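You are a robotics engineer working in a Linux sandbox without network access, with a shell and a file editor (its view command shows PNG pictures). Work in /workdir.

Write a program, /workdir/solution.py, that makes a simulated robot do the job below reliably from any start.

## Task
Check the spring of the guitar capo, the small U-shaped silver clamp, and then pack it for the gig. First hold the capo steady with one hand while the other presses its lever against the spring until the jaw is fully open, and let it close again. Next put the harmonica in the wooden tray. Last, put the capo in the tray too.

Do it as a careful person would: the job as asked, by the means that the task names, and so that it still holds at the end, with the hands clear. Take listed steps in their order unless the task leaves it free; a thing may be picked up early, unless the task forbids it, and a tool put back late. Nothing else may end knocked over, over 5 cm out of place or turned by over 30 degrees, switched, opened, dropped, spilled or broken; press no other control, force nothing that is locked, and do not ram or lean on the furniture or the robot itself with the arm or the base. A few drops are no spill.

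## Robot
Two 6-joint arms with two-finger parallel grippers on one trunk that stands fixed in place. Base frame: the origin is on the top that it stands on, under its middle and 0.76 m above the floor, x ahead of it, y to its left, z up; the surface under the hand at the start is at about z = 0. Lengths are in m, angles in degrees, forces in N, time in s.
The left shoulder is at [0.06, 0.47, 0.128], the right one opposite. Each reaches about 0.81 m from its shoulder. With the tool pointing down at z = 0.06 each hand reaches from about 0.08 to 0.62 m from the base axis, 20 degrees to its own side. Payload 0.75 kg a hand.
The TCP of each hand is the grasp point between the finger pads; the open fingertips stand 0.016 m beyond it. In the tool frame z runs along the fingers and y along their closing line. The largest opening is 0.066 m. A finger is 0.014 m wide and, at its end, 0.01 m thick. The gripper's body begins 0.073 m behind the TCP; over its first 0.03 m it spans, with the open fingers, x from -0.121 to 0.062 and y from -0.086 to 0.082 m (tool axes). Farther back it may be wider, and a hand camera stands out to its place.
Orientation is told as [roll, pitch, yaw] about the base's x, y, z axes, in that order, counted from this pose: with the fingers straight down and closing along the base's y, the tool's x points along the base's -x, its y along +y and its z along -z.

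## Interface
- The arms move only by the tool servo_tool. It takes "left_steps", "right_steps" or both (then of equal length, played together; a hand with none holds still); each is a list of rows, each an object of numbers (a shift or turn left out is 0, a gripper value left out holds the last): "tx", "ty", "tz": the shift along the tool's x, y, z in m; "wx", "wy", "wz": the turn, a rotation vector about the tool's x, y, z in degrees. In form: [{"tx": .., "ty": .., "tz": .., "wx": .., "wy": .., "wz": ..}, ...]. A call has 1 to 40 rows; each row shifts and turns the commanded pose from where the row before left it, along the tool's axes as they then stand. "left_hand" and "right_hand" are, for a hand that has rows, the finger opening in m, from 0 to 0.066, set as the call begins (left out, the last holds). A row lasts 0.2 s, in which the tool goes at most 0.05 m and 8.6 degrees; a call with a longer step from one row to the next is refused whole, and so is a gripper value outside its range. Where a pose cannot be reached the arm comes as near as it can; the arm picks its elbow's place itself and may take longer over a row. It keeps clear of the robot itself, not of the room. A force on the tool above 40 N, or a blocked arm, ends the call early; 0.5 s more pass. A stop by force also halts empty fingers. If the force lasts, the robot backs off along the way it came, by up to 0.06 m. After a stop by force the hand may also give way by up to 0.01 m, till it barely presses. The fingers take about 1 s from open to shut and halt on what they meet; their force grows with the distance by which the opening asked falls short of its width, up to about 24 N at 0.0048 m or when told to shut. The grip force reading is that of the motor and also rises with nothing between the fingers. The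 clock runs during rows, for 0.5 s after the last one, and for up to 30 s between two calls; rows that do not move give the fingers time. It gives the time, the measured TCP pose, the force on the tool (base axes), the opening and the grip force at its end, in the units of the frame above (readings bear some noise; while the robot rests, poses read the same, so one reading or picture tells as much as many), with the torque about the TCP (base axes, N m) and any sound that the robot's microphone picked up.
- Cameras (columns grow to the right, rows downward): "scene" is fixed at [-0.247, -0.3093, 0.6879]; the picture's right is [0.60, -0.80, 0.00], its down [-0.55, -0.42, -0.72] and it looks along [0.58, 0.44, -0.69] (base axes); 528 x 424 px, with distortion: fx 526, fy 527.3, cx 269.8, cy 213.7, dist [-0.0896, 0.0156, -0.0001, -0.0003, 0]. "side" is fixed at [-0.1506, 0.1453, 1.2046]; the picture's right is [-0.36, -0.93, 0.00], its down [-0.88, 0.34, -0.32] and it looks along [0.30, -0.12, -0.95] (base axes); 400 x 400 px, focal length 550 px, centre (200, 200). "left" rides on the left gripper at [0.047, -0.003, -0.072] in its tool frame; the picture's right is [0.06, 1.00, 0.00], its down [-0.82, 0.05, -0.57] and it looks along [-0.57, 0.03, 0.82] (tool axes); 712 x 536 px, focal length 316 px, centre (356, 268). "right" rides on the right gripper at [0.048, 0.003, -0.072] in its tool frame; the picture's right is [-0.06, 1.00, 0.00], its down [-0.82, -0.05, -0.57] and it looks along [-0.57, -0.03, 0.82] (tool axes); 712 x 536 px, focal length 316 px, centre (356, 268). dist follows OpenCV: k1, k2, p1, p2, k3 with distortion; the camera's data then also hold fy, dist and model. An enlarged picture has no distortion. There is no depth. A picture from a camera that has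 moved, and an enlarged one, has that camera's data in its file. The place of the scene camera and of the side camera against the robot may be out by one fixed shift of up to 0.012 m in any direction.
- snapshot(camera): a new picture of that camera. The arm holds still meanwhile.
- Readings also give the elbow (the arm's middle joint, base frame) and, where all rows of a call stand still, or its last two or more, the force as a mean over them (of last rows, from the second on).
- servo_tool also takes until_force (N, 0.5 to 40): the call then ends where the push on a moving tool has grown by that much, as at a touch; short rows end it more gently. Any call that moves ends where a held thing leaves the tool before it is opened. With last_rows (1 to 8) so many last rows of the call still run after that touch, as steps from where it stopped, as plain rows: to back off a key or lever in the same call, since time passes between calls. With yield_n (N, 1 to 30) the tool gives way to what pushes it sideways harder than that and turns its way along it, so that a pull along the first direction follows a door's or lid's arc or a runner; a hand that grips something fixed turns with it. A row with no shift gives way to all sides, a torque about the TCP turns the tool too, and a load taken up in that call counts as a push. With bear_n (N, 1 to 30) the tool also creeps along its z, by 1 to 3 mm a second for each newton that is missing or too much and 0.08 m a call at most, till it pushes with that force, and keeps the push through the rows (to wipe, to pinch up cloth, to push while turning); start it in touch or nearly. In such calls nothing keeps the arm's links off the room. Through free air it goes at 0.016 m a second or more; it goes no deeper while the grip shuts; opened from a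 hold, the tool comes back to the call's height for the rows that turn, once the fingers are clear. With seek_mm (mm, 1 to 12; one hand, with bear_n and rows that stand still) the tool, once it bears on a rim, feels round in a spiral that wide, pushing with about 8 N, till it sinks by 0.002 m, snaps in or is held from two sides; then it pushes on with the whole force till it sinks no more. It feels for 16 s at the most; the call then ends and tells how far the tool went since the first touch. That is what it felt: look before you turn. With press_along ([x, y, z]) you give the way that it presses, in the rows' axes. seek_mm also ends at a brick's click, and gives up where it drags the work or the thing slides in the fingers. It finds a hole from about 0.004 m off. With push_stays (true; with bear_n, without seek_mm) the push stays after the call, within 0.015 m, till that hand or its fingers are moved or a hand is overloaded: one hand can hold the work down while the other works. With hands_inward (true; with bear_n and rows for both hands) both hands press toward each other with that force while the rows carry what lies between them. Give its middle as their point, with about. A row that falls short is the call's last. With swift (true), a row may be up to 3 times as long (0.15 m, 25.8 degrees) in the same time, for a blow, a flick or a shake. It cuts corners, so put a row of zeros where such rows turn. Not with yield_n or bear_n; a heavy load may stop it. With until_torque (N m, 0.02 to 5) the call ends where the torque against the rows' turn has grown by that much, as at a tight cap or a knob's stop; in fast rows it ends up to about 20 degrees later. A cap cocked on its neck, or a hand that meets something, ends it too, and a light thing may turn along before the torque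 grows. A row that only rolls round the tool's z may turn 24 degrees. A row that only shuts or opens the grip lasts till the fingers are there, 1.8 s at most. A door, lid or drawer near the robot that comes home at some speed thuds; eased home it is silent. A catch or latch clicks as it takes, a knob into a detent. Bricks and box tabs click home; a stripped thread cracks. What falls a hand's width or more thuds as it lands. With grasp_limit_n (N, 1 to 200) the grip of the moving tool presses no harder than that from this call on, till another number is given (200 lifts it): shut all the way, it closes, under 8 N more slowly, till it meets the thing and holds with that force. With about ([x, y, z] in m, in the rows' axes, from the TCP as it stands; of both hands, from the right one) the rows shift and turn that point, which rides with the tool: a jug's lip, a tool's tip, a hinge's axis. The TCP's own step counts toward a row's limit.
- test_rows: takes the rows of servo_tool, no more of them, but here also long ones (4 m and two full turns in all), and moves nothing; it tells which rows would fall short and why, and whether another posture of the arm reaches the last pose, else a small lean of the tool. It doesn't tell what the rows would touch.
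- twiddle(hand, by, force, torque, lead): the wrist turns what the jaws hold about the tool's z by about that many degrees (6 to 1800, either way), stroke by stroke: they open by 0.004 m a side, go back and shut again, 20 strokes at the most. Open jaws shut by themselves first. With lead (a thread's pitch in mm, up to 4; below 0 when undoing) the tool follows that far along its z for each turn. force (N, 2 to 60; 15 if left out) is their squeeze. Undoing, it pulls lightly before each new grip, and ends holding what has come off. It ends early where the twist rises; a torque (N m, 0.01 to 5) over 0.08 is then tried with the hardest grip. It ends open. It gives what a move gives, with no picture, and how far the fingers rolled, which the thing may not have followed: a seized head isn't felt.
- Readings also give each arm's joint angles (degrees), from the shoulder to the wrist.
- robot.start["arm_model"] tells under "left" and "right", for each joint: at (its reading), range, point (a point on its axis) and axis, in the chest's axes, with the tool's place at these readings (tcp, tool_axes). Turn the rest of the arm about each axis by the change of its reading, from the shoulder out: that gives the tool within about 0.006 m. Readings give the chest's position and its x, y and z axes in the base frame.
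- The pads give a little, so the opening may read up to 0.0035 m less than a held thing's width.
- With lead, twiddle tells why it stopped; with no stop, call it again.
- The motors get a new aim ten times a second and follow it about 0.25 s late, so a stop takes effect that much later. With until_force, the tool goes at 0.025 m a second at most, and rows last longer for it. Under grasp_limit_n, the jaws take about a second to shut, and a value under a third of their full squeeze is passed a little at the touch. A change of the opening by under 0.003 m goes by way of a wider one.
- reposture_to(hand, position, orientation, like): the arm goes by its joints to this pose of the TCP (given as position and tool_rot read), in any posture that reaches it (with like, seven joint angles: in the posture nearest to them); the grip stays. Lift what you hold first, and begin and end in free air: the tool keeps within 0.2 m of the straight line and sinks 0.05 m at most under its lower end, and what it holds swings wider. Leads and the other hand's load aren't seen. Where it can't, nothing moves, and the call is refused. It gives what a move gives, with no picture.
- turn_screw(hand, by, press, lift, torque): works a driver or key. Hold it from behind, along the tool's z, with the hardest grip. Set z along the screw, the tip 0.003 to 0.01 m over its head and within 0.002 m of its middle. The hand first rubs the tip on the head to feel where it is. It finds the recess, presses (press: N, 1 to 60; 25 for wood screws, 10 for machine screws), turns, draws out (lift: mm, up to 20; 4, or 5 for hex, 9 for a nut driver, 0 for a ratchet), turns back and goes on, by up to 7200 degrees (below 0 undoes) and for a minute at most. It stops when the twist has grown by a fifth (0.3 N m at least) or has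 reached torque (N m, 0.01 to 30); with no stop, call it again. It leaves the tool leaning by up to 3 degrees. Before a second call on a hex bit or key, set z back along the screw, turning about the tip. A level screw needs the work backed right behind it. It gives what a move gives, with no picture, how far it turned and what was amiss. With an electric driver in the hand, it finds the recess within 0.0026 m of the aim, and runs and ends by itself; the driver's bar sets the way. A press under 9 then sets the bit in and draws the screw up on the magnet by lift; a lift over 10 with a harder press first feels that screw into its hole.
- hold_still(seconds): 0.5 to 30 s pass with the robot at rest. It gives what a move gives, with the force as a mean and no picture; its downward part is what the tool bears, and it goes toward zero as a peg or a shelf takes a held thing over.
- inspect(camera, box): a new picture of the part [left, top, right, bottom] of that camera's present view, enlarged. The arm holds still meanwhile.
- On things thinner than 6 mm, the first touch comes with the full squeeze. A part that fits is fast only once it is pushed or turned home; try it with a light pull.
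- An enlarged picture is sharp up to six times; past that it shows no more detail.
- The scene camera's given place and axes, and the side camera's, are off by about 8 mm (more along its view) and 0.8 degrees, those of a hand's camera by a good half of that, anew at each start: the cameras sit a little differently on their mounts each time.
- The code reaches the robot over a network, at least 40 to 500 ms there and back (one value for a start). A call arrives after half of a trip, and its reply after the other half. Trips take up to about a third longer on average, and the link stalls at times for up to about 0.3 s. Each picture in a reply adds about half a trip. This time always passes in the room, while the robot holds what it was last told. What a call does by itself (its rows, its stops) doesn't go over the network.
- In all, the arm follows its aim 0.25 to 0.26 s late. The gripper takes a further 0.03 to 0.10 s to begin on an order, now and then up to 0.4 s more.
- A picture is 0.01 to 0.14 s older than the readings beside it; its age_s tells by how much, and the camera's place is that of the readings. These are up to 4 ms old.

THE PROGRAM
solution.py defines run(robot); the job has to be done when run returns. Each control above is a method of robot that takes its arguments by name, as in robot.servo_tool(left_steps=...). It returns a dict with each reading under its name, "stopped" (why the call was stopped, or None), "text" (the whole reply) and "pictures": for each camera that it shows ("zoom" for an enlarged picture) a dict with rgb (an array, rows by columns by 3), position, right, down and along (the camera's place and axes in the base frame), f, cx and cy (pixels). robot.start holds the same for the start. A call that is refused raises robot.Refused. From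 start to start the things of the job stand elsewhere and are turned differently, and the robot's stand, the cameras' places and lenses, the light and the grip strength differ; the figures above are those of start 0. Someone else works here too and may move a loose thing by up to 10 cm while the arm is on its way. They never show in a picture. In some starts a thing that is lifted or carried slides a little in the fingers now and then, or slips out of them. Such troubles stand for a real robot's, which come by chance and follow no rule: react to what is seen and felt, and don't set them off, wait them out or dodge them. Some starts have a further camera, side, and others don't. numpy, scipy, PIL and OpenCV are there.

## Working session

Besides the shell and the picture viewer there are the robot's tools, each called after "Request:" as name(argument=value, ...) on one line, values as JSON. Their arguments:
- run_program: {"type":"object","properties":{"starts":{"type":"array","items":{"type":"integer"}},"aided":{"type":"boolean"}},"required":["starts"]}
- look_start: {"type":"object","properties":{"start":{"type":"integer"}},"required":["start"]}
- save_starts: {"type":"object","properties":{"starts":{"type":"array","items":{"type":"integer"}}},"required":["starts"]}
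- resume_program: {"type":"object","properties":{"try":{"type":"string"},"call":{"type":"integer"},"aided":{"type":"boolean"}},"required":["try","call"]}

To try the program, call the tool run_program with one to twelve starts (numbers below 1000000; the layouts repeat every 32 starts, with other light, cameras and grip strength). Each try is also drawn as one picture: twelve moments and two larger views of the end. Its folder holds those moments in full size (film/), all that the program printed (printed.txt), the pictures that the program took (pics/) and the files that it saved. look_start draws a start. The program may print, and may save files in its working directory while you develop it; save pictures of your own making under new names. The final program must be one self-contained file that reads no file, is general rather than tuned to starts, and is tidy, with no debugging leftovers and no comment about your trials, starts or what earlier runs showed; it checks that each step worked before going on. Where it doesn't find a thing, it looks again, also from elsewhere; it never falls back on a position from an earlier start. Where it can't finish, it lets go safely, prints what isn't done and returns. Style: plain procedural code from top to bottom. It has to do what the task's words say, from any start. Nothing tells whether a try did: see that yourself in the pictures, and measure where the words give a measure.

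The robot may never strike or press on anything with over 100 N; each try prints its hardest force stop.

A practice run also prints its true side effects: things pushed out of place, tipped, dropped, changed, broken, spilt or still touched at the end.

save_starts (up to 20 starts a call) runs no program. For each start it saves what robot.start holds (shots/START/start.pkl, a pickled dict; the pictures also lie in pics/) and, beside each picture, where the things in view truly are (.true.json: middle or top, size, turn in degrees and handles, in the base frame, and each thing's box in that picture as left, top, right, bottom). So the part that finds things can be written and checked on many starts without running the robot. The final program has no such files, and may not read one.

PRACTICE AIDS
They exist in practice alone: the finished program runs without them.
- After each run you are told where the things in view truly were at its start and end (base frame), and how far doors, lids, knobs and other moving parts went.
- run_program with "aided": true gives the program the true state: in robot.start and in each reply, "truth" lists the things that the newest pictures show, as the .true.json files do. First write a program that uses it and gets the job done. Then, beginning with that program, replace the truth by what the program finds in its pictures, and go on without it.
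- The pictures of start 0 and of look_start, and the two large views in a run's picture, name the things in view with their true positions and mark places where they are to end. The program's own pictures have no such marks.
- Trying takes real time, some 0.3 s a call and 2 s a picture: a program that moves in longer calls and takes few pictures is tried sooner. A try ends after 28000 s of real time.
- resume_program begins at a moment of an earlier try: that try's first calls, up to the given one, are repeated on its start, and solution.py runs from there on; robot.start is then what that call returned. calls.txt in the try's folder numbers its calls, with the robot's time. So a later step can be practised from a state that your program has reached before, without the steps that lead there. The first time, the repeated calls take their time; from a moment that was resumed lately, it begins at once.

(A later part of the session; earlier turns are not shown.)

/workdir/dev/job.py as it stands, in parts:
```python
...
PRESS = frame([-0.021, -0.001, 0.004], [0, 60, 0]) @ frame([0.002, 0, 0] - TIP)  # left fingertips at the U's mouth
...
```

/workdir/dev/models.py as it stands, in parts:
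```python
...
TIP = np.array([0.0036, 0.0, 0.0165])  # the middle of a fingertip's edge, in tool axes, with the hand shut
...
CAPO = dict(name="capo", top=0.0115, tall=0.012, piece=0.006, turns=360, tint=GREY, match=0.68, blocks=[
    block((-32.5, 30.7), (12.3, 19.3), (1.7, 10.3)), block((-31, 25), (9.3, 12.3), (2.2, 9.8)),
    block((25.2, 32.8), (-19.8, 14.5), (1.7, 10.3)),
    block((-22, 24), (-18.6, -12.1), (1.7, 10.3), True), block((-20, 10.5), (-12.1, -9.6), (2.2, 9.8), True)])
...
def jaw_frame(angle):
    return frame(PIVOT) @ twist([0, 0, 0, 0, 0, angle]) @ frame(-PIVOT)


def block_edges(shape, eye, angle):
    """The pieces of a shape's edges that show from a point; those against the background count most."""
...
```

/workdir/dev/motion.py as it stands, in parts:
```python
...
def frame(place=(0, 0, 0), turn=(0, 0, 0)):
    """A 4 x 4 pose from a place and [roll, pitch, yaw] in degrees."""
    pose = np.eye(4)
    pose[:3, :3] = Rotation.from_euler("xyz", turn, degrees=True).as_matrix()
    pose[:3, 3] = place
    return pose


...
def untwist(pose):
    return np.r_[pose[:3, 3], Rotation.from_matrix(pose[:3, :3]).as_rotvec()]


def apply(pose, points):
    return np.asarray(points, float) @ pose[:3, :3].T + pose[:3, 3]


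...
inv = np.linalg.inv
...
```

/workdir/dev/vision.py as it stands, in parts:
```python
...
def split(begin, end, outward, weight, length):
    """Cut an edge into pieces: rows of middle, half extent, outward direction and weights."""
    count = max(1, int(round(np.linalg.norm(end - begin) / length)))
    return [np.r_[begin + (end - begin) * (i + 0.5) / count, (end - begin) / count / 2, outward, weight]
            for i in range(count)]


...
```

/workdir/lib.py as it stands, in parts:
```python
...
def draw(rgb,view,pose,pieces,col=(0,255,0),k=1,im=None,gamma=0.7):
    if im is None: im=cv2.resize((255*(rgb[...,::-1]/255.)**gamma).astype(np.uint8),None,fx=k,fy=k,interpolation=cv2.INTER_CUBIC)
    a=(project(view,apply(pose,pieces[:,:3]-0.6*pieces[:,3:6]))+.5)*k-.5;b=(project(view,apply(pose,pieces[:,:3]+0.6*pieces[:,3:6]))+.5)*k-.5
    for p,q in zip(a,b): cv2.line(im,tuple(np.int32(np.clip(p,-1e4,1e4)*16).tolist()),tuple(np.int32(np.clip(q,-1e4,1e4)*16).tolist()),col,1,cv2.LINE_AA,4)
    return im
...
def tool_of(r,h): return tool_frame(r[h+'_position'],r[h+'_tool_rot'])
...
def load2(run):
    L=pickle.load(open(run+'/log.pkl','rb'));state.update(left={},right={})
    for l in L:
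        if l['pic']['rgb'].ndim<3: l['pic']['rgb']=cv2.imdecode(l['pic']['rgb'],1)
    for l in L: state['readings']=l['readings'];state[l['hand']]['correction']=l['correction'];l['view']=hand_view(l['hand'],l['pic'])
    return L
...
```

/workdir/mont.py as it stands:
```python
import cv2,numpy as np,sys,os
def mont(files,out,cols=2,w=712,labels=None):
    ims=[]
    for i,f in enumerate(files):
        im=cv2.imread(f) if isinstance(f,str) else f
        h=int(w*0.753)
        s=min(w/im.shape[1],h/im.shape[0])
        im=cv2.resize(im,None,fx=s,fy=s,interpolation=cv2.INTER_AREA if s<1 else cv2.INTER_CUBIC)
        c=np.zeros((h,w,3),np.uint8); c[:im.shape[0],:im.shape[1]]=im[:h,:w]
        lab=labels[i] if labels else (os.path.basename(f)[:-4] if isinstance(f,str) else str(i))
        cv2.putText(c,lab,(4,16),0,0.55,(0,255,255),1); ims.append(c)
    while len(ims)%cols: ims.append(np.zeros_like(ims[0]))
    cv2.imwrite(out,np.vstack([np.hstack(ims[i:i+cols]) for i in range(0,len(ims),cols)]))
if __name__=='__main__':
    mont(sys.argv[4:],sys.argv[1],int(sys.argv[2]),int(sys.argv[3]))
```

View /workdir/pics/a.png

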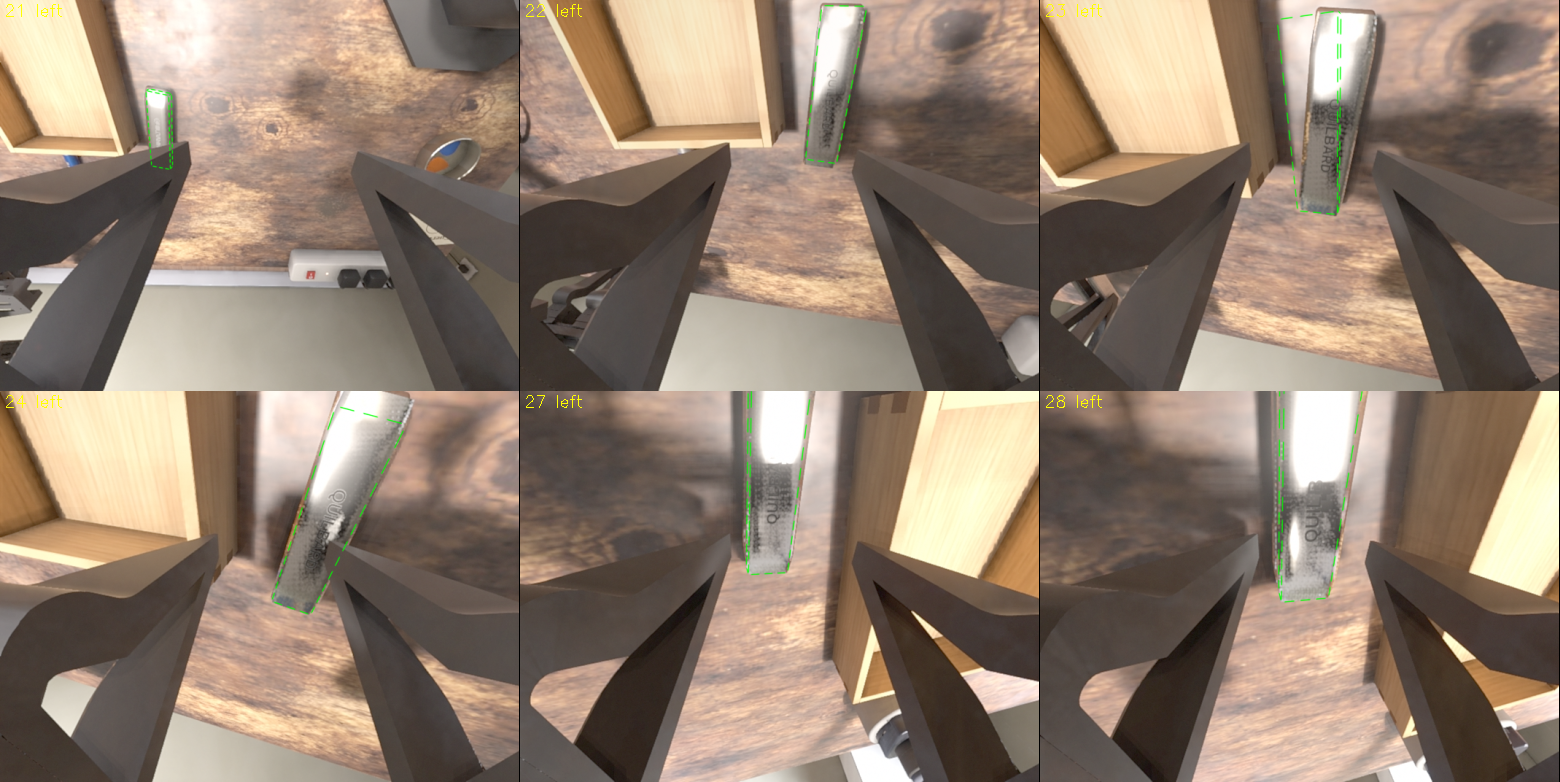

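View /workdir/pics/b.png

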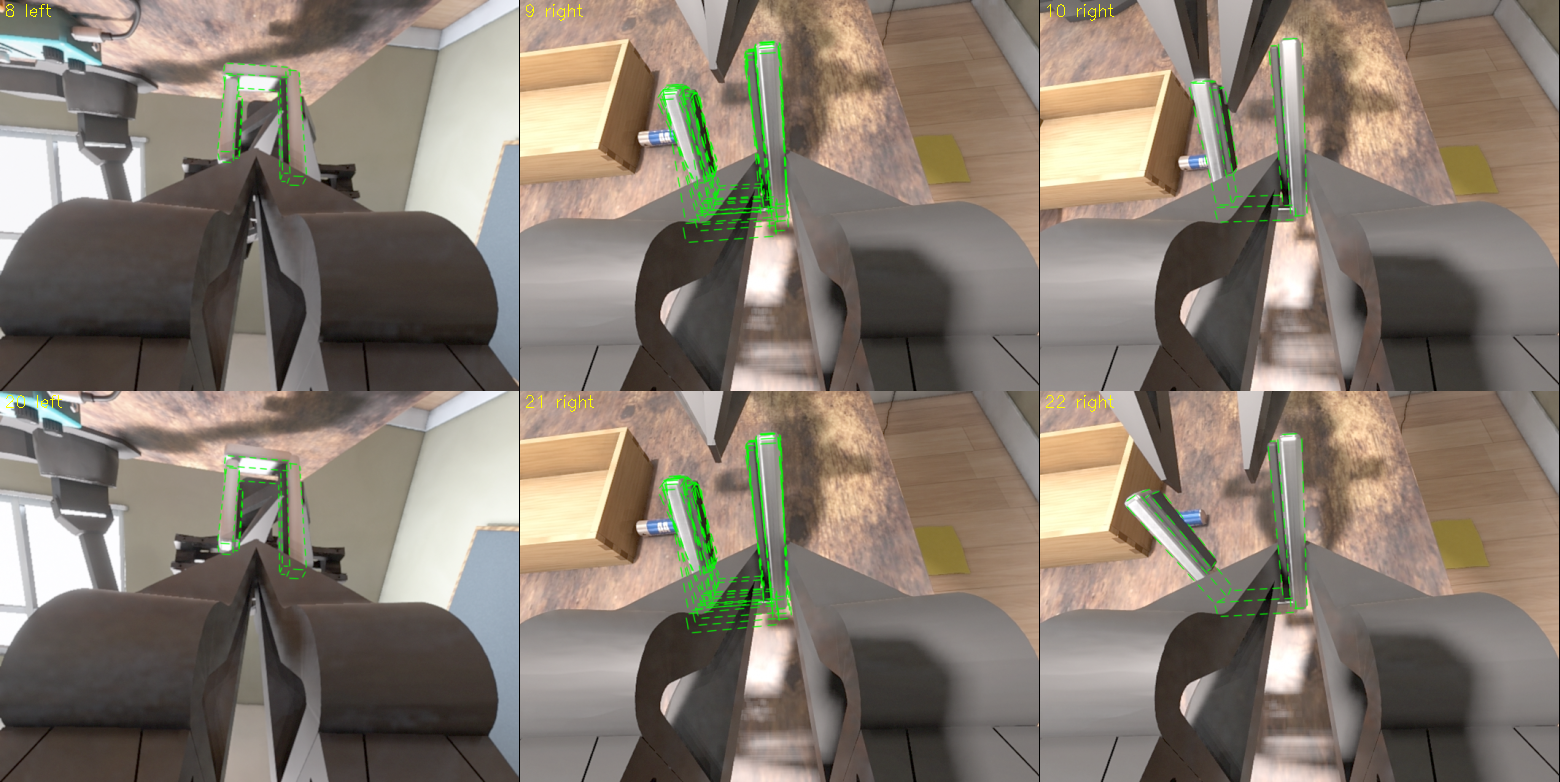

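```bash
cd /workdir && cat lib.py v.py rep.py | head -90; cat dev/p7.py | head -50
```

```text
import pickle,glob,os,time
for _f in ('motion','vision','models','find','pick','job'):
    if os.path.exists(f'/workdir/dev/{_f}.py'): exec(open(f'/workdir/dev/{_f}.py').read())
np.set_printoptions(precision=4,suppress=True,linewidth=200)
from mont import mont
def draw(rgb,view,pose,pieces,col=(0,255,0),k=1,im=None,gamma=0.7):
    if im is None: im=cv2.resize((255*(rgb[...,::-1]/255.)**gamma).astype(np.uint8),None,fx=k,fy=k,interpolation=cv2.INTER_CUBIC)
    a=(project(view,apply(pose,pieces[:,:3]-0.6*pieces[:,3:6]))+.5)*k-.5;b=(project(view,apply(pose,pieces[:,:3]+0.6*pieces[:,3:6]))+.5)*k-.5
    for p,q in zip(a,b): cv2.line(im,tuple(np.int32(np.clip(p,-1e4,1e4)*16).tolist()),tuple(np.int32(np.clip(q,-1e4,1e4)*16).tolist()),col,1,cv2.LINE_AA,4)
    return im
def crop(im,c,r):
    im=cv2.copyMakeBorder(im,r,r,r,r,0);u=int(np.clip(c[0],0,im.shape[1]-2*r));v=int(np.clip(c[1],0,im.shape[0]-2*r));return im[v:v+2*r,u:u+2*r]
def tool_of(r,h): return tool_frame(r[h+'_position'],r[h+'_tool_rot'])
def load(run):
    L=pickle.load(open(run+'/log.pkl','rb'));state.update(left={},right={})
    for l in L:
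        if 'correction' not in state[l['hand']]: state['readings']=l['readings'];calibrate(l['hand'],l['pic'])
    for l in L: state['readings']=l['readings'];l['view']=hand_view(l['hand'],l['pic'])
    return L
def tr(l,name):
    for x in l['truth']:
        if x['name']==name and 'centre' in x: return frame(x['centre'][:2]+[0],[0,0,x['yaw']])
NAMES={'capo':'guitar capo','harmonica':'harmonica','tray':'wooden tray'}
def show(l,shape,pose,angle=0,r=110,k=2,col=(0,255,0)):
    v=l['view'];p=block_edges(shape,apply(inv(pose),v['camera'][:3,3]),angle)
    im=draw(l['pic']['rgb'],v,pose,p,col,k);return crop(im,project(v,pose[:3,3])*k,r*k)
def load2(run):
    L=pickle.load(open(run+'/log.pkl','rb'));state.update(left={},right={})
    for l in L:
        if l['pic']['rgb'].ndim<3: l['pic']['rgb']=cv2.imdecode(l['pic']['rgb'],1)
    for l in L: state['readings']=l['readings'];state[l['hand']]['correction']=l['correction'];l['view']=hand_view(l['hand'],l['pic'])
    return L
def drawfit(l,k=1,gamma=.6,best=None):
    v=l['view'];im=cv2.resize((255*(l['pic']['rgb'][...,::-1]/255.)**gamma).astype(np.uint8),None,fx=k,fy=k,interpolation=cv2.INTER_CUBIC)
    if l['fits']:
      for sh,_,_,r in l['fits']:
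        im=draw(None,v,r[0],block_edges(sh,apply(inv(r[0]),v['camera'][:3,3]),r[1]),k=k,im=im)
    return im
import sys
exec(open('lib.py').read())
L=load2(sys.argv[1]); idx=eval(sys.argv[2]) if len(sys.argv)>2 else range(len(L))
cols=int(sys.argv[3]) if len(sys.argv)>3 else 2; w=int(sys.argv[4]) if len(sys.argv)>4 else 712
mont([drawfit(L[i]) for i in idx],'pics/m.png',cols,w,[f"{i%len(L)} {L[i]['hand']}" for i in idx])
import sys,glob,re,os
for d in sorted(glob.glob('runs/%s_*'%sys.argv[1]),key=lambda x:int(x.split('start')[1])):
    if not os.path.exists(d+'/log.txt'): continue
    T=open(d+'/log.txt').read().split('\n');c=lambda k:sum(k in l for l in T)
    print(d,'| t',T[-2].split()[0],'search',c('> search'),'downF',c('< come_down False'),'enter',c('> enter_capo'),'enterF',c('< enter_capo None'),'trayF',c('< tray_is_there False'),'setdown',c('> set_down'),'seenF',c('< seen_in_tray None'),'jaw',[l.split()[-1][:4] for l in T if '< jaw_angle' in l])
    m={}
    for l in T:
        r=re.search(r'FIT \d+ (\w+).* m ([\d.]+) s ([\d.]+)',l)
        if r: m.setdefault(r[1],[]).append(r[2][1:] if r[2][0]=='0' else '1')
    print('   m',*['%s:%s'%(k[0],' '.join(sorted(v)[:3])) for k,v in m.items()],'| in tray',*[' '.join(l.split()[3:5]+l.split()[-1:]) for l in T if '< seen_in_tray (' in l])
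    on=False;w=[]
    for l in T:
        if '> press_lever' in l: on=True
        if on and 'fingers left' in l: w.append((float(l.split()[3]),float(l.split()[4])))
        if '< press_lever' in l:
            on=False
            if w: print('   press first %.1f max %.1f/%.1f last %.1f/%.1f'%tuple(1e3*x for x in (w[0][1],max(w)[1],max(w)[0],w[-2][1],w[-2][0])),end='')
            w=[]
    h=[(l.split()[0],re.findall(r'[-\d.]+',l.split('held (')[1])) for l in T if '< measure_held' in l]
    print('  held x/z/tilt',*['%.0f/%.0f/%.0f'%(float(v[0]),float(v[2]),float(v[4])) for t,v in h])
    for l in T:
        if 'STOPPED' in l: print('   ',' '.join(l.split())[:110])

LIFTED = dict(CAPO, tint=None)
def across(view, guess, n, step):
    fits = [_refine(view, LIFTED, shifted(guess, view['camera'][:3, :3] @ [dx, dy, 0]), [0.008] * 3 + [0.04] * 3 + [1e-6], (0.25, 0.12, 0.06))
            for dx in np.arange(-n, n + 1) * step for dy in np.arange(-n, n + 1) * step]
    best = max(fits, key=lambda r: r[2])
    return refine(view, LIFTED, best[0], [0.004] * 3 + [0.03] * 3 + [1e-6], (0.12, 0.06))[0]
def jaw_of(view, pose):
    fits = [_refine(view, LIFTED, pose, [0.0015] * 3 + [0.04] * 3 + [0.06], (0.25, 0.12, 0.06), a) for a in np.radians(np.arange(0, 26, 5))]
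    best = max(fits, key=lambda r: r[2])
    return refine(view, LIFTED, best[0], [0.001] * 3 + [0.02] * 3 + [0.03], (0.12, 0.06), best[1])

def go(robot):
    for hand in ('left', 'right'): calibrate(hand, robot.start['pictures'][hand])
    grip = tool_frame([0.009, 0.0143, 0.002], [0, 0, 0]) @ frame(-TIP)
    last = None
    while True:
        last = search('right', CAPO, last)
        pose = come_down('right', CAPO, last, grip, 0.02)
        if pose is not None: break
    log('shut', set_fingers('right', 0), reading('right', 'finger_force'))
    held = inv(tool('right')) @ pose
    move('right', shifted(tool('right'), [0, 0, 0.05]))
    IN = [0.003] * 3 + [0.08] * 3 + [1e-6]
    held = inv(tool('right')) @ refine(look('right'), CAPO, tool('right') @ held, IN)[0]
    log('held', untwist(grip @ held))
    move('right', tool_frame([0.42, -0.04, 0.095], [0, 55, -90]))
    capo = tool('right') @ held
    press = frame([-0.021, -0.001, 0.004]) @ frame(turn=[0, 60, 0]) @ frame([0.002, 0, 0.011]) @ frame(-TIP)
    move('left', tool_frame([0.38, 0.15, 0.2], [0, 0, -90]), opening=0)
    for back, n in ((0.06, 2), (0.03, 1), (0.018, 0)):
        settle('left', capo @ press @ frame([0, 0, -back]), 0.0015)
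        capo = across(look('left'), capo, n, 0.009 if n == 2 else 0.004)
        log('offset', untwist(inv(tool('right') @ held) @ capo))
    move('left', capo @ press); 
    def report():
        r = jaw_of(look('right'), tool('right') @ held)
        l = jaw_of(look('left'), capo)
        log('open', reading('left', 'opening'), reading('left', 'finger_force'), 'true', jaw(), 'held', untwist(inv(tool('right') @ held) @ r[0]) * [1e3, 1e3, 1e3, 57, 57, 57], 'tip', apply(inv(l[0]) @ tool('left'), TIP) * 1000)
    report()
    robot.snapshot(camera='scene')
    lead = state['left']['command'] - joints('left')
    for O in (0.005, 0.009, 0.013, 0.017, 0.021, 0.025, 0.029, 0.033, 0.02, 0.01, 0):
        goal = capo @ frame([0, -max(O - 0.006, 0) / 2, 0]) @ press
        send({'left': [inverse('left', goal, joints('left')) + lead] * 5}, O)
        log('asked', O); report()
    move('left', capo @ press @ frame([0, 0, -0.06])); report()
```

```bash
cd /workdir && cat > t20.py <<'E'
exec(open('lib.py').read())
def wire():
    P=[]
    for s in (-1,1):
        n,f=TIP+[.0051,0,0],TIP+[-.0051,0,0]
        P+=split(n,f,[0,0,1],[1,1],.003)+split(n,n+[.006,s*.0141,-.03],[0,s,0],[1,1],.003)+split(f,f+[-.0102,s*.0141,-.03],[0,s,0],[1,1],.003)
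    return np.array(P)
ims=[];lab=[]
for run in ['016_start0','016_start2','017_start2','017_start13','017_start18','017_start23']:
    L=load2('runs/'+run)
    for i,l in enumerate(L[:-1]):
        n=L[i+1]
        if l['hand']=='left' and n['hand']=='right' and l['fits'] and l['fits'][0][0]['name']=='capo' and len(n['fits'])>=5:
            capoL=l['fits'][0][3][0]; rel=inv(capoL)@tool_of(l['readings'],'left')
            capoR=max(n['fits'],key=lambda f:f[3][2])[3][0]
            print(run,i,'tip in capo',apply(rel,TIP)*1000,'rot',np.degrees(untwist(inv(PRESS)@rel)[3:]),'kin',apply(inv(capoR)@tool_of(l['readings'],'left'),TIP)*1000)
            im=draw(n['pic']['rgb'],n['view'],capoR@rel,wire(),(0,0,255),k=2)
            im=draw(None,n['view'],capoR,block_edges(CAPO,apply(inv(capoR),n['view']['camera'][:3,3]),0),k=2,im=im)
            ims.append(im[:440,330:770]);lab.append(run+' %d'%i)
mont(ims,'pics/m.png',4,390,lab)
E
python t20.py
```

```text
017_start2 9 tip in capo [-27.9443  -1.2467  -2.6603] rot [-0.602  -0.4526 -0.1637] kin [-21.9962  -4.3084   2.7447]
017_start13 8 tip in capo [-26.5599  -2.3922  -1.929 ] rot [-0.559  -1.0152 -0.318 ] kin [-18.7769  -9.998    7.7513]
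017_start13 20 tip in capo [-25.5261  -2.3192  -2.3283] rot [-0.5773 -0.4418 -1.2477] kin [-23.0091 -11.278    8.937 ]
017_start18 16 tip in capo [-26.8459   0.7225  -5.1248] rot [-0.0738 -1.3282  0.3924] kin [-25.9461  -6.2624  -7.4523]
017_start23 11 tip in capo [-22.0259   0.1419  -7.228 ] rot [ 0.0386 -1.3641 -1.9105] kin [-19.993   -3.8537  -0.3474]
017_start23 17 tip in capo [-28.5007  -2.9357  -1.6849] rot [-1.4957 -2.1169 -1.5515] kin [-26.5244  -6.2508  15.4685]
```

View /workdir/pics/m.png

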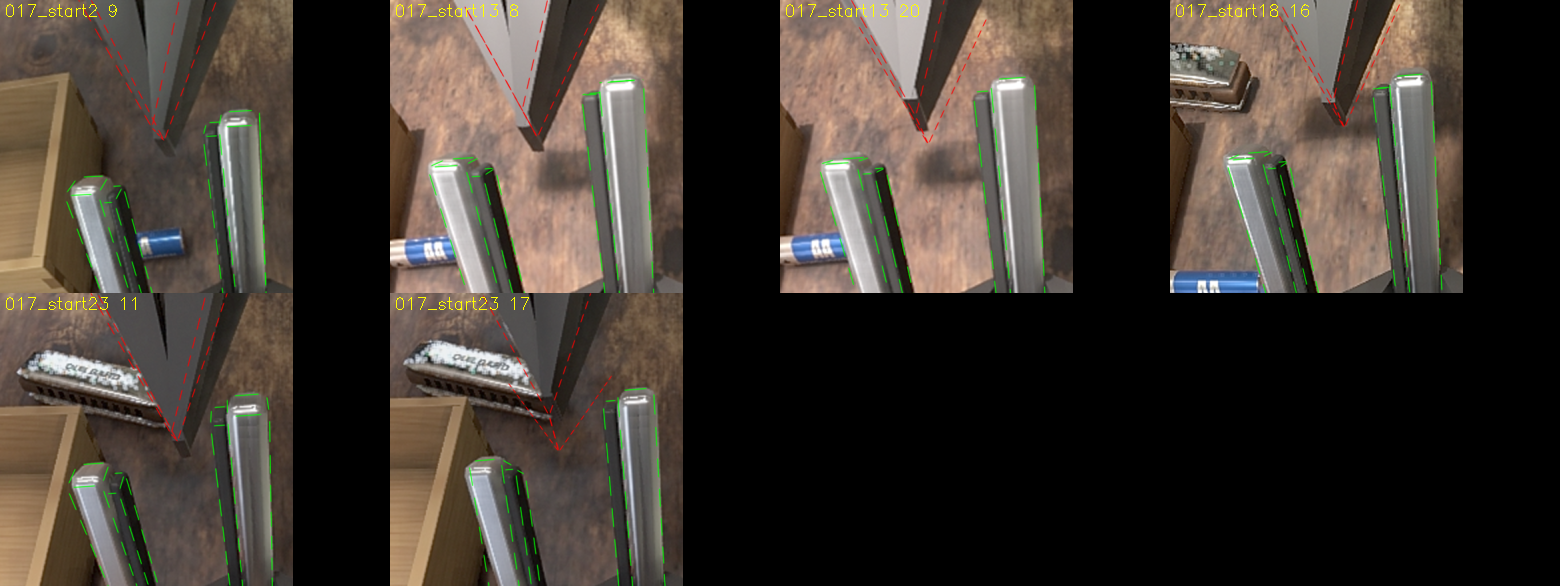

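```bash
cd /workdir && cut -c1-150 runs/017_start23/log.txt | sed -n '/> enter_capo/,/< check_spring/p' | grep -v '> \|FIT 1[2489] \|fingers left 0.00' | awk 'NR>3' | head -44; for s in 2 18; do grep -B1 '< enter_capo (' runs/017_start$s/log.txt | cut -c1-150; done;  python v.py runs/017_start23 "[9,10,11,13,16,17]" 3 520
```

```text
 116.7    move left [388  -6 144] err [-1.3  0.3 -1.2] 0.3 F [-11  10   1] open 0.0
 118.4    move left [388  -6 144] err [ 0.3 -0.2 -1.1] 0.1 F [-10   9   0] open 0.0
 118.4    FIT 10 capo (394.3 -47.4 101.8 | 6.5 59.0 -82.8) jaw 0.0 m 0.93 s 0.88 TRUE [0.395, -0.047, 0.11] -85.0 -0.0
 122.7    move left [390 -18 136] err [ 2.3  1.3 -1.3] 0.3 F [-10  11   1] open 0.0
 124.4    move left [390 -18 136] err [ 1.9  0.9 -1.3] 0.5 F [ 1  1 -5] open 0.0
 126.0    move left [390 -18 136] err [ 1.8  1.  -0.6] 0.3 F [13 -8 -3] open 0.0
 127.7    move left [390 -18 136] err [ 1.7  0.9 -0.2] 0.2 F [ 1  2 -7] open 0.0
 129.4    move left [390 -18 136] err [1.5 0.7 0.3] 0.3 F [ 9 -2 -7] open 0.0
 129.4    FIT 11 capo (394.5 -46.9 109.7 | 10.2 60.1 -80.2) jaw -0.0 m 0.89 s 0.68 TRUE [0.396, -0.048, 0.113] -85.0 -0.0
 129.4    < measure_held True held (11.8 13.8 21.1 | 179.0 2.2 -179.3)
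 134.4    move left [391 -33 136] err [ 1.   2.7 -0.3] 0.4 F [-10  20   2] open 0.0
 134.4   < enter_capo (390.9 -32.7 136.0 | 170.0 59.2 82.3)
 138.0    fingers left 0.0112 0.0076 0.0
 139.8    fingers left 0.0144 0.0113 0.1
 141.7    fingers left 0.0176 0.014 0.0
 143.5    fingers left 0.0208 0.0172 0.1
 145.3    fingers left 0.0240 0.0197 0.0
 147.1    fingers left 0.0272 0.022 0.0
 149.3    fingers left 0.0304 0.0302 0.1
 149.3    SOUND heard: thud
 151.3    fingers left 0.0342 0.0339 0.1
 153.2    fingers left 0.0310 0.0313 0.0
 155.0    fingers left 0.0278 0.0281 0.1
 156.8    fingers left 0.0246 0.0251 0.1
 158.6    fingers left 0.0214 0.0211 0.0
 160.4    fingers left 0.0182 0.0181 0.1
 162.2    fingers left 0.0150 0.0151 0.0
 164.1    fingers left 0.0118 0.0119 0.1
 169.5   < press_lever None
 172.9   move left [379 -29 157] err [ -5.   -4.8 -16.3] 1.5 F [ 13 -23 -12] open 0.0085
 174.8   STOPPED stopped in row 5 (left hand): the held thing left the tool; the commanded pose is now the measured one
 174.8   move left [373   9 166] err [ 4.7 -1.2 14.6] 2.1 F [-10  10  -1] open 0.0
 174.8    FIT 13 capo (396.3 -35.0 113.8 | -0.3 56.5 -90.4) jaw 0.1 m 0.96 s 0.55 TRUE [0.396, -0.044, 0.121] -86.0 -0.0
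 174.8   < jaw_angle 0.1488
 181.3   move left [360 200 200] err [ 0.9 -3.1 -0.6] 0.2 F [ 9 -7 -1] open 0.0
 181.3    < pick_up True
 183.2    move right [410 -60  95] err [-0.6  1.1  4.9] 0.6 F [-11  -8   2] open 0.009
 183.2    < measure_held True held (13.6 13.6 20.2 | -179.9 -0.9 -178.9)
 183.2   < present_capo True
 187.2    move left [380 150 200] err [-0.7  1.2 -1.9] 0.4 F [-10  11  -6] open 0.0
 192.6    move left [396  34 148] err [ 1.1 -1.4 -0.2] 0.5 F [14 -9 -3] open 0.0
 192.6    FIT 15 capo (393.5 -44.0 101.7 | 5.7 54.0 -84.3) jaw 0.0 m 0.93 s 0.95 TRUE [0.396, -0.042, 0.107] -86.0 -0.0
 200.4    move left [389   0 139] err [-0.3  0.6 -0.6] 0.4 F [-8 10  2] open 0.0
 200.4    FIT 16 capo (393.9 -41.1 104.5 | 6.2 57.0 -82.4) jaw -0.0 m 0.90 s 0.82 TRUE [0.396, -0.042, 0.106] -86.0 -0.0
  93.7    move left [392 -33 127] err [ 0.3  1.3 -1.9] 0.3 F [-12  14   0] open 0.0
  93.7   < enter_capo (391.6 -32.7 126.6 | -177.3 58.8 86.5)
 172.1    move left [386 -21 127] err [ 1.3  0.4 -1.6] 0.2 F [-11  12   2] open 0.0001
 172.1   < enter_capo (385.7 -21.4 126.9 | 176.8 63.4 90.9)
```

View /workdir/pics/m.png

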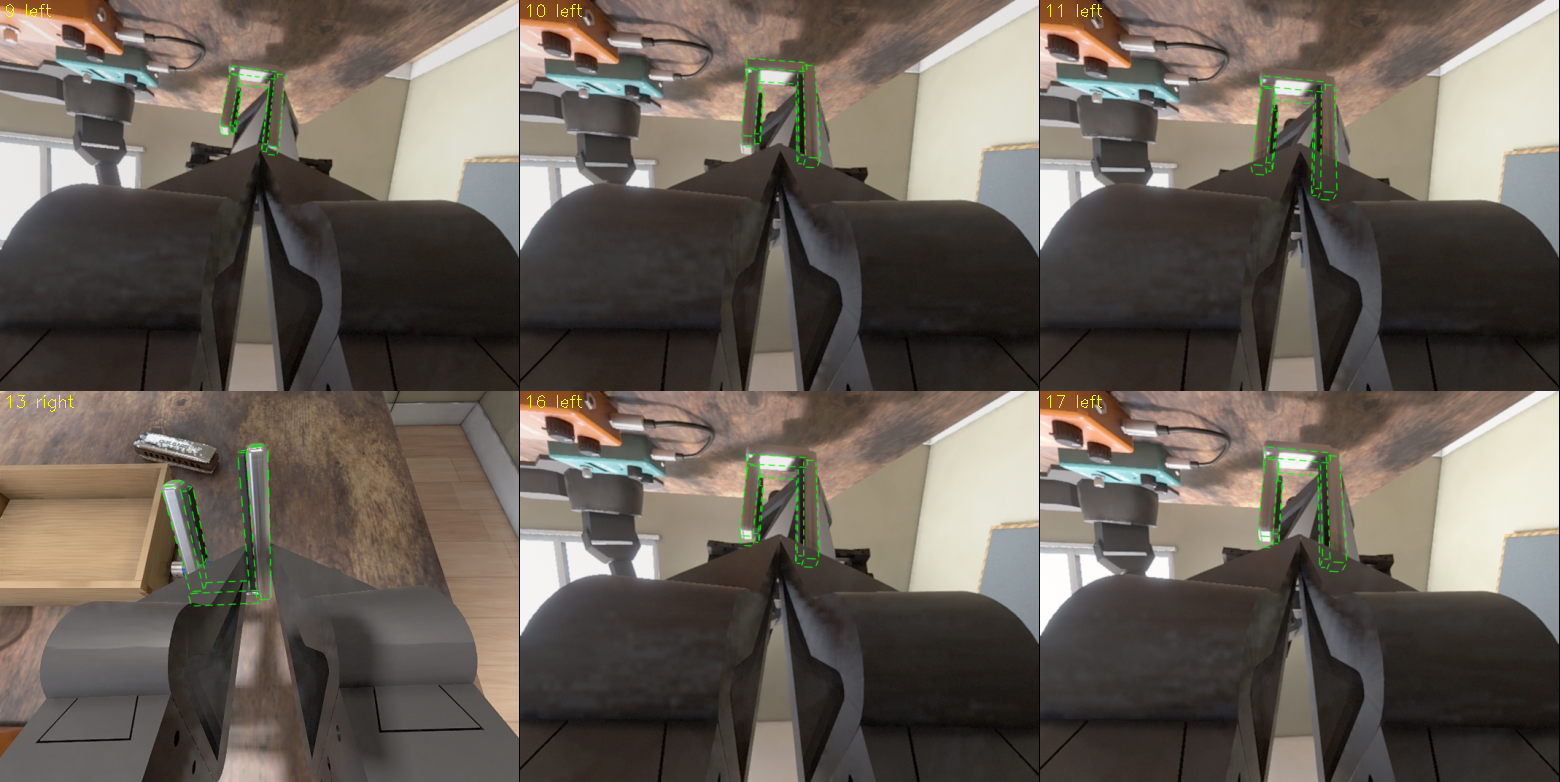

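```bash
cd /workdir && cat > t21.py <<'E'
exec(open('lib.py').read())
def pts(x,y,z):
    return np.stack(np.meshgrid(np.linspace(*x,int(x[1]-x[0])+1),y,np.linspace(*z,5)),-1).reshape(-1,3)
bar=np.vstack([pts((-31,0),[9.3],(2.2,9.8)),pts((-33,0),[12.3],(1.7,10.3))])
jaw=np.vstack([pts((-21,5),[-9.4],(2.2,9.8)),pts((-23,5),[-12],(1.7,10.3))])
J={a:apply(jaw_frame(np.radians(a)),jaw/1000)*1000 for a in (0,12,25)}
def reach(P,R,t,side,m=0):
    # how far the finger on this side may move outward before touching P
    L=(P-t)@R; b=-L[:,2]
    ok=(b>m)&(L[:,0]<5.1+.2*b-m)&(L[:,0]>-5.1-.34*b+m)
    return (side*L[ok,1]-2.5-.47*b[ok]).min() if ok.any() else np.inf
def trial(R,t):
    back=0
    while min(reach(bar,R,t,1),reach(jaw,R,t,-1))<0 and back<25: t=t-R[:,2]*.5;back+=.5
    g=reach(bar,R,t,1)
    if not np.isfinite(g): return False,back
    t=t+R[:,1]*g
    return all(np.isfinite(reach(J[a],R,t,-1,1.5)) and reach(J[a],R,t,-1,1.5)-reach(J[a],R,t,-1)<2.5 for a in J),back
rng=np.random.default_rng(0);E=rng.standard_normal((150,3))*[3.5,1.8,3]
for d in (30,45,60):
  for psi in (0,10,20):
    R=(frame(turn=[0,0,psi])@frame(turn=[0,d,0]))[:3,:3]
    res=[]
    for x in (-17,-14,-11):
      for y in (-2,0,2):
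        for z in (6,9,12):
            r=np.array([trial(R,np.array([x,y,z])+e) for e in E]);res.append((r[:,0].mean()-.01*r[:,1].mean(),r[:,0].mean(),r[:,1].mean(),x,y,z))
    print(d,psi,np.round(sorted(res)[-1][1:],2),np.round(sorted(res)[-2][1:],2))
E
time python t21.py
```

```text
30 0 [  0.98   1.83 -11.     0.     9.  ] [  0.97   2.34 -11.    -2.     9.  ]
30 10 [  0.99   1.76 -17.     0.    12.  ] [  1.    2.7 -14.    2.   12. ]
30 20 [  0.99   1.08 -17.     2.     9.  ] [  0.99   2.24 -17.     2.    12.  ]
45 0 [  0.97   3.96 -11.    -2.     9.  ] [  0.94   2.07 -11.    -2.     6.  ]
45 10 [  0.99   1.89 -17.     0.    12.  ] [  0.98   0.97 -17.     0.     9.  ]
45 20 [  0.99   1.97 -17.     2.    12.  ] [  0.97   1.08 -17.     2.     9.  ]
60 0 [  0.85   3.76 -11.    -2.     6.  ] [  0.87   5.14 -11.    -2.     9.  ]
60 10 [  0.98   1.51 -17.     0.    12.  ] [  0.97   0.56 -17.     0.     6.  ]
60 20 [  0.99   1.57 -17.     2.    12.  ] [  0.98   1.1  -17.     2.     9.  ]
real	1m17.656s
user	1m15.560s
sys	0m0.046s
```

```bash
cd /workdir && cut -c1-150 runs/017_start13/log.txt | sed -n '/> put_in_tray left/,/< pack /p' | grep -v '> ' | awk '{k=$2 $3} k!=p || $2!="FIT" {print} {p=k}' | head -50; grep -B3 -A2 STOPPED runs/017_start2/log.txt | cut -c1-150
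```

```text
 342.1    move left [244 360  95] err [ 0.6 -0.7 -0.8] 0.2 F [ -2   0 -11] open 0.0272
 347.2     move left [205 141  91] err [-0.1  2.4 -5.4] 0.8 F [-6 12 -4] open 0.0272
 348.9     move left [205 141  91] err [ 0.2 -0.3  1.6] 0.5 F [ 0 -1 -8] open 0.0272
 348.9     FIT 30 tray (221.8 128.3 1.2 | 2.0 -0.5 -0.9) jaw -0.0 m 0.65 s 0.34 TRUE [0.17, 0.08, 0.023] 0.0 -0.0
 348.9    < tray_is_there False
 354.9     move left [205 140 120] err [ 0.1 -0.2  0.1] 0.2 F [ 0  2 -9] open 0.0272
 357.7     move left [193 145 250] err [-0.2  0.6  0. ] 0.2 F [ -2   8 -10] open 0.0272
 357.7     FIT 31 tray (188.2 93.7 -0.9 | 3.0 0.1 176.5) jaw 0.0 m 0.87 s 0.40 TRUE [0.17, 0.08, 0.023] 0.0 -0.0
 362.1     move left [200  50 250] err [ 0.7 -0.4 -2.5] 0.4 F [ -6  20 -12] open 0.0272
 362.1     FIT 32 tray (193.1 96.7 -2.0 | 0.8 -0.6 -3.1) jaw -0.0 m 0.84 s 0.32 TRUE [0.17, 0.08, 0.023] 0.0 -0.0
 366.3     move left [200 130 250] err [-1.7  0.2  3.2] 0.4 F [  5 -17   8] open 0.0272
 366.3     FIT 33 tray (190.0 108.7 -3.5 | 1.5 -0.7 -3.1) jaw -0.0 m 0.66 s 0.51 TRUE [0.17, 0.08, 0.023] 0.0 -0.0
 366.3    < search (187.0 103.3 -0.1 | 0.0 0.0 -3.1)
 372.0     move left [199 129  91] err [-0.2 -0.5 -1.2] 0.6 F [ 1 -3  6] open 0.0272
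 372.0     FIT 34 tray (183.4 115.6 -2.9 | -0.1 -0.1 -0.0) jaw -0.0 m 0.69 s 0.35 TRUE [0.17, 0.08, 0.023] 0.0 -0.0
 372.0    < tray_is_there True
 372.0     FIT 35 harmonica (197.1 129.1 63.9 | 0.1 -1.7 87.0) jaw 0.0 m 1.00 s 0.82 TRUE [0.19, 0.125, 0.076] 92.0 -0.0
 372.0    < measure_held True held (-0.1 -1.3 25.6 | -179.3 3.7 -0.0)
 384.8    move left [155 120  91] err [ 0.2  0.9 -2.3] 0.2 F [-1 11 -3] open 0.027
 384.8     FIT 36 harmonica (155.2 120.0 62.3 | -0.2 1.1 -147.5) jaw -0.0 m 1.00 s 0.79 TRUE [0.143, 0.113, 0.075] -143.0 -0.0
 384.8    < measure_held True held (-0.6 -0.6 26.1 | -179.1 2.7 0.2)
 388.5     move left [156 119  43] err [-0.3 -7.8 10.5] 2.1 F [  0 -10  17] open 0.0271
 390.2     move left [156 119  43] err [-0.  -5.8  7.4] 1.7 F [  1 -15  24] open 0.0271
 391.9     move left [156 119  43] err [ 0.3 -5.4  7.3] 1.6 F [  1 -17  32] open 0.0271
 393.4     STOPPED stopped in row 3 (left hand): the force on the tool passed its limit at 40 N (the readings are from after the stop); the commanded 
 393.4     move left [156 119  43] err [-0.  -5.5  7.1] 1.7 F [-1 -1  1] open 0.0272
 395.2     move left [156 119  43] err [ 0.3 -5.4  7.2] 1.6 F [ 0  0 13] open 0.0272
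 396.9     move left [156 119  43] err [ 0.5 -5.3  7.1] 1.6 F [ 0 -9 21] open 0.0272
 398.6     move left [156 119  43] err [ 0.6 -5.1  7.1] 1.5 F [ 0 -8 29] open 0.0272
 400.2     STOPPED stopped in row 4 (left hand): the force on the tool passed its limit at 40 N (the readings are from after the stop); the commanded 
 400.2     move left [156 119  43] err [ 0.2 -5.2  7. ] 1.6 F [-1 -1  2] open 0.0272
 402.1     move left [156 119  43] err [ 0.4 -5.1  7.1] 1.5 F [-2 -3 12] open 0.0272
 403.8     move left [156 119  43] err [ 0.6 -4.3  7. ] 1.4 F [ 0 -2 18] open 0.0272
 405.5     move left [156 119  43] err [ 0.6 -4.1  7. ] 1.3 F [ 1 -8 29] open 0.0272
 407.1     STOPPED stopped in row 4 (left hand): the force on the tool passed its limit at 40 N (the readings are from after the stop); the commanded 
 407.1     move left [156 119  43] err [ 0.3 -4.5  6.7] 1.4 F [0 0 0] open 0.0272
 409.7     move left [156 119  31] err [ 1.  -7.9 17.3] 2.7 F [ 1 -1 26] open 0.0272
 412.6     fingers left 0.0362 0.0361 0.0
 415.2     move left [156 120 120] err [  0.    3.8 -14. ] 2.2 F [ 0  1 -9] open 0.0361
 415.2    < set_down None
 415.2   < put_in_tray None
 416.9    move left [156 124 120] err [ 0.   0.3 -0.4] 0.1 F [-2  2 -9] open 0.0361
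 424.4    fingers left 0.0660 0.066 0.1
 424.4    move left [183 147 210] err [0.6 0.8 0.3] 0.4 F [-1 -1 -6] open 0.066
 424.4    FIT 37 tray (188.8 104.1 -3.8 | -2.6 2.3 177.0) jaw -0.0 m 0.81 s 0.82 TRUE [0.171, 0.088, 0.023] 1.0 -0.0
 424.4   < seen_in_tray (-25.3 31.7 6.0 | 0.0 0.0 19.1)
 424.4  < pack (-25.3 31.7 6.0 | 0.0 0.0 19.1)
 125.1    fingers left 0.0000 0.0001 0.0
 125.1   < press_lever 25.3437
 128.1   move left [393 -19 147] err [ -6.1  -5.9 -16.2] 1.8 F [ 14 -22 -12] open 0.0003
 129.6   STOPPED stopped in row 4 (left hand): the force on the tool passed its limit at 40 N (the readings are from after the stop); the commanded po
 129.6   move left [393  17 157] err [ -7.8 -19.3 -22. ] 1.4 F [-7 10  1] open 0.0009
 129.6   > jaw_angle
```

```bash
cd /workdir && grep 'FIT.*tray' runs/017_start13/log.txt | head -3 | cut -c1-150; python v.py runs/017_start13 "[24,30,31,32,33,34]" 3 520 && cp pics/m.png pics/a.png;  cut -c1-130 runs/017_start2/log.txt | sed -n '/< enter_capo/,/< check_spring/p' | grep -v '> ' | awk '/fingers/{printf "%s/%s ", $4,$5; next}{print}'; python v.py runs/017_start2 "[10,11,12]" 3 520
```

```text
 304.6   FIT 24 tray (194.6 114.8 -2.0 | -0.1 -0.5 -3.5) jaw 0.0 m 0.71 s 0.49 TRUE [0.17, 0.08, 0.023] 0.0 -0.0
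 348.9     FIT 30 tray (221.8 128.3 1.2 | 2.0 -0.5 -0.9) jaw -0.0 m 0.65 s 0.34 TRUE [0.17, 0.08, 0.023] 0.0 -0.0
 357.7     FIT 31 tray (188.2 93.7 -0.9 | 3.0 0.1 176.5) jaw 0.0 m 0.87 s 0.40 TRUE [0.17, 0.08, 0.023] 0.0 -0.0
  93.7   < enter_capo (391.6 -32.7 126.6 | -177.3 58.8 86.5)
0.0080/0.0035 0.0112/0.0067 0.0144/0.0092 0.0176/0.0115 0.0208/0.0143 0.0240/0.0175  103.4    SOUND heard: thud
0.0272/0.0186  105.0     FIT 11 capo (399.0 -42.8 100.6 | -1.2 54.7 -94.1) jaw 25.3 m 0.94 s 0.51 TRUE [0.403, -0.049, 0.111] -100.0 25.0
 105.0    < jaw_angle 25.3437
0.0226/0.0162 0.0194/0.0136 0.0162/0.0111 0.0130/0.0085 0.0098/0.0082 0.0066/0.0017 0.0034/0.0001 0.0000/0.0001  125.1   < press_lever 25.3437
 128.1   move left [393 -19 147] err [ -6.1  -5.9 -16.2] 1.8 F [ 14 -22 -12] open 0.0003
 129.6   STOPPED stopped in row 4 (left hand): the force on the tool passed its limit at 40 N (the readings are from after the sto
 129.6   move left [393  17 157] err [ -7.8 -19.3 -22. ] 1.4 F [-7 10  1] open 0.0009
 129.6    FIT 12 capo (389.9 -28.1 113.4 | -0.4 53.2 -91.8) jaw -2.5 m 0.98 s 0.49 TRUE [0.394, -0.031, 0.122] -95.0 -0.0
 129.6   < jaw_angle -2.4617
 135.3   move left [360 200 200] err [-1.4 -3.4  2.3] 0.7 F [ 14 -12   4] open 0.0002
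 135.3  < check_spring True
```

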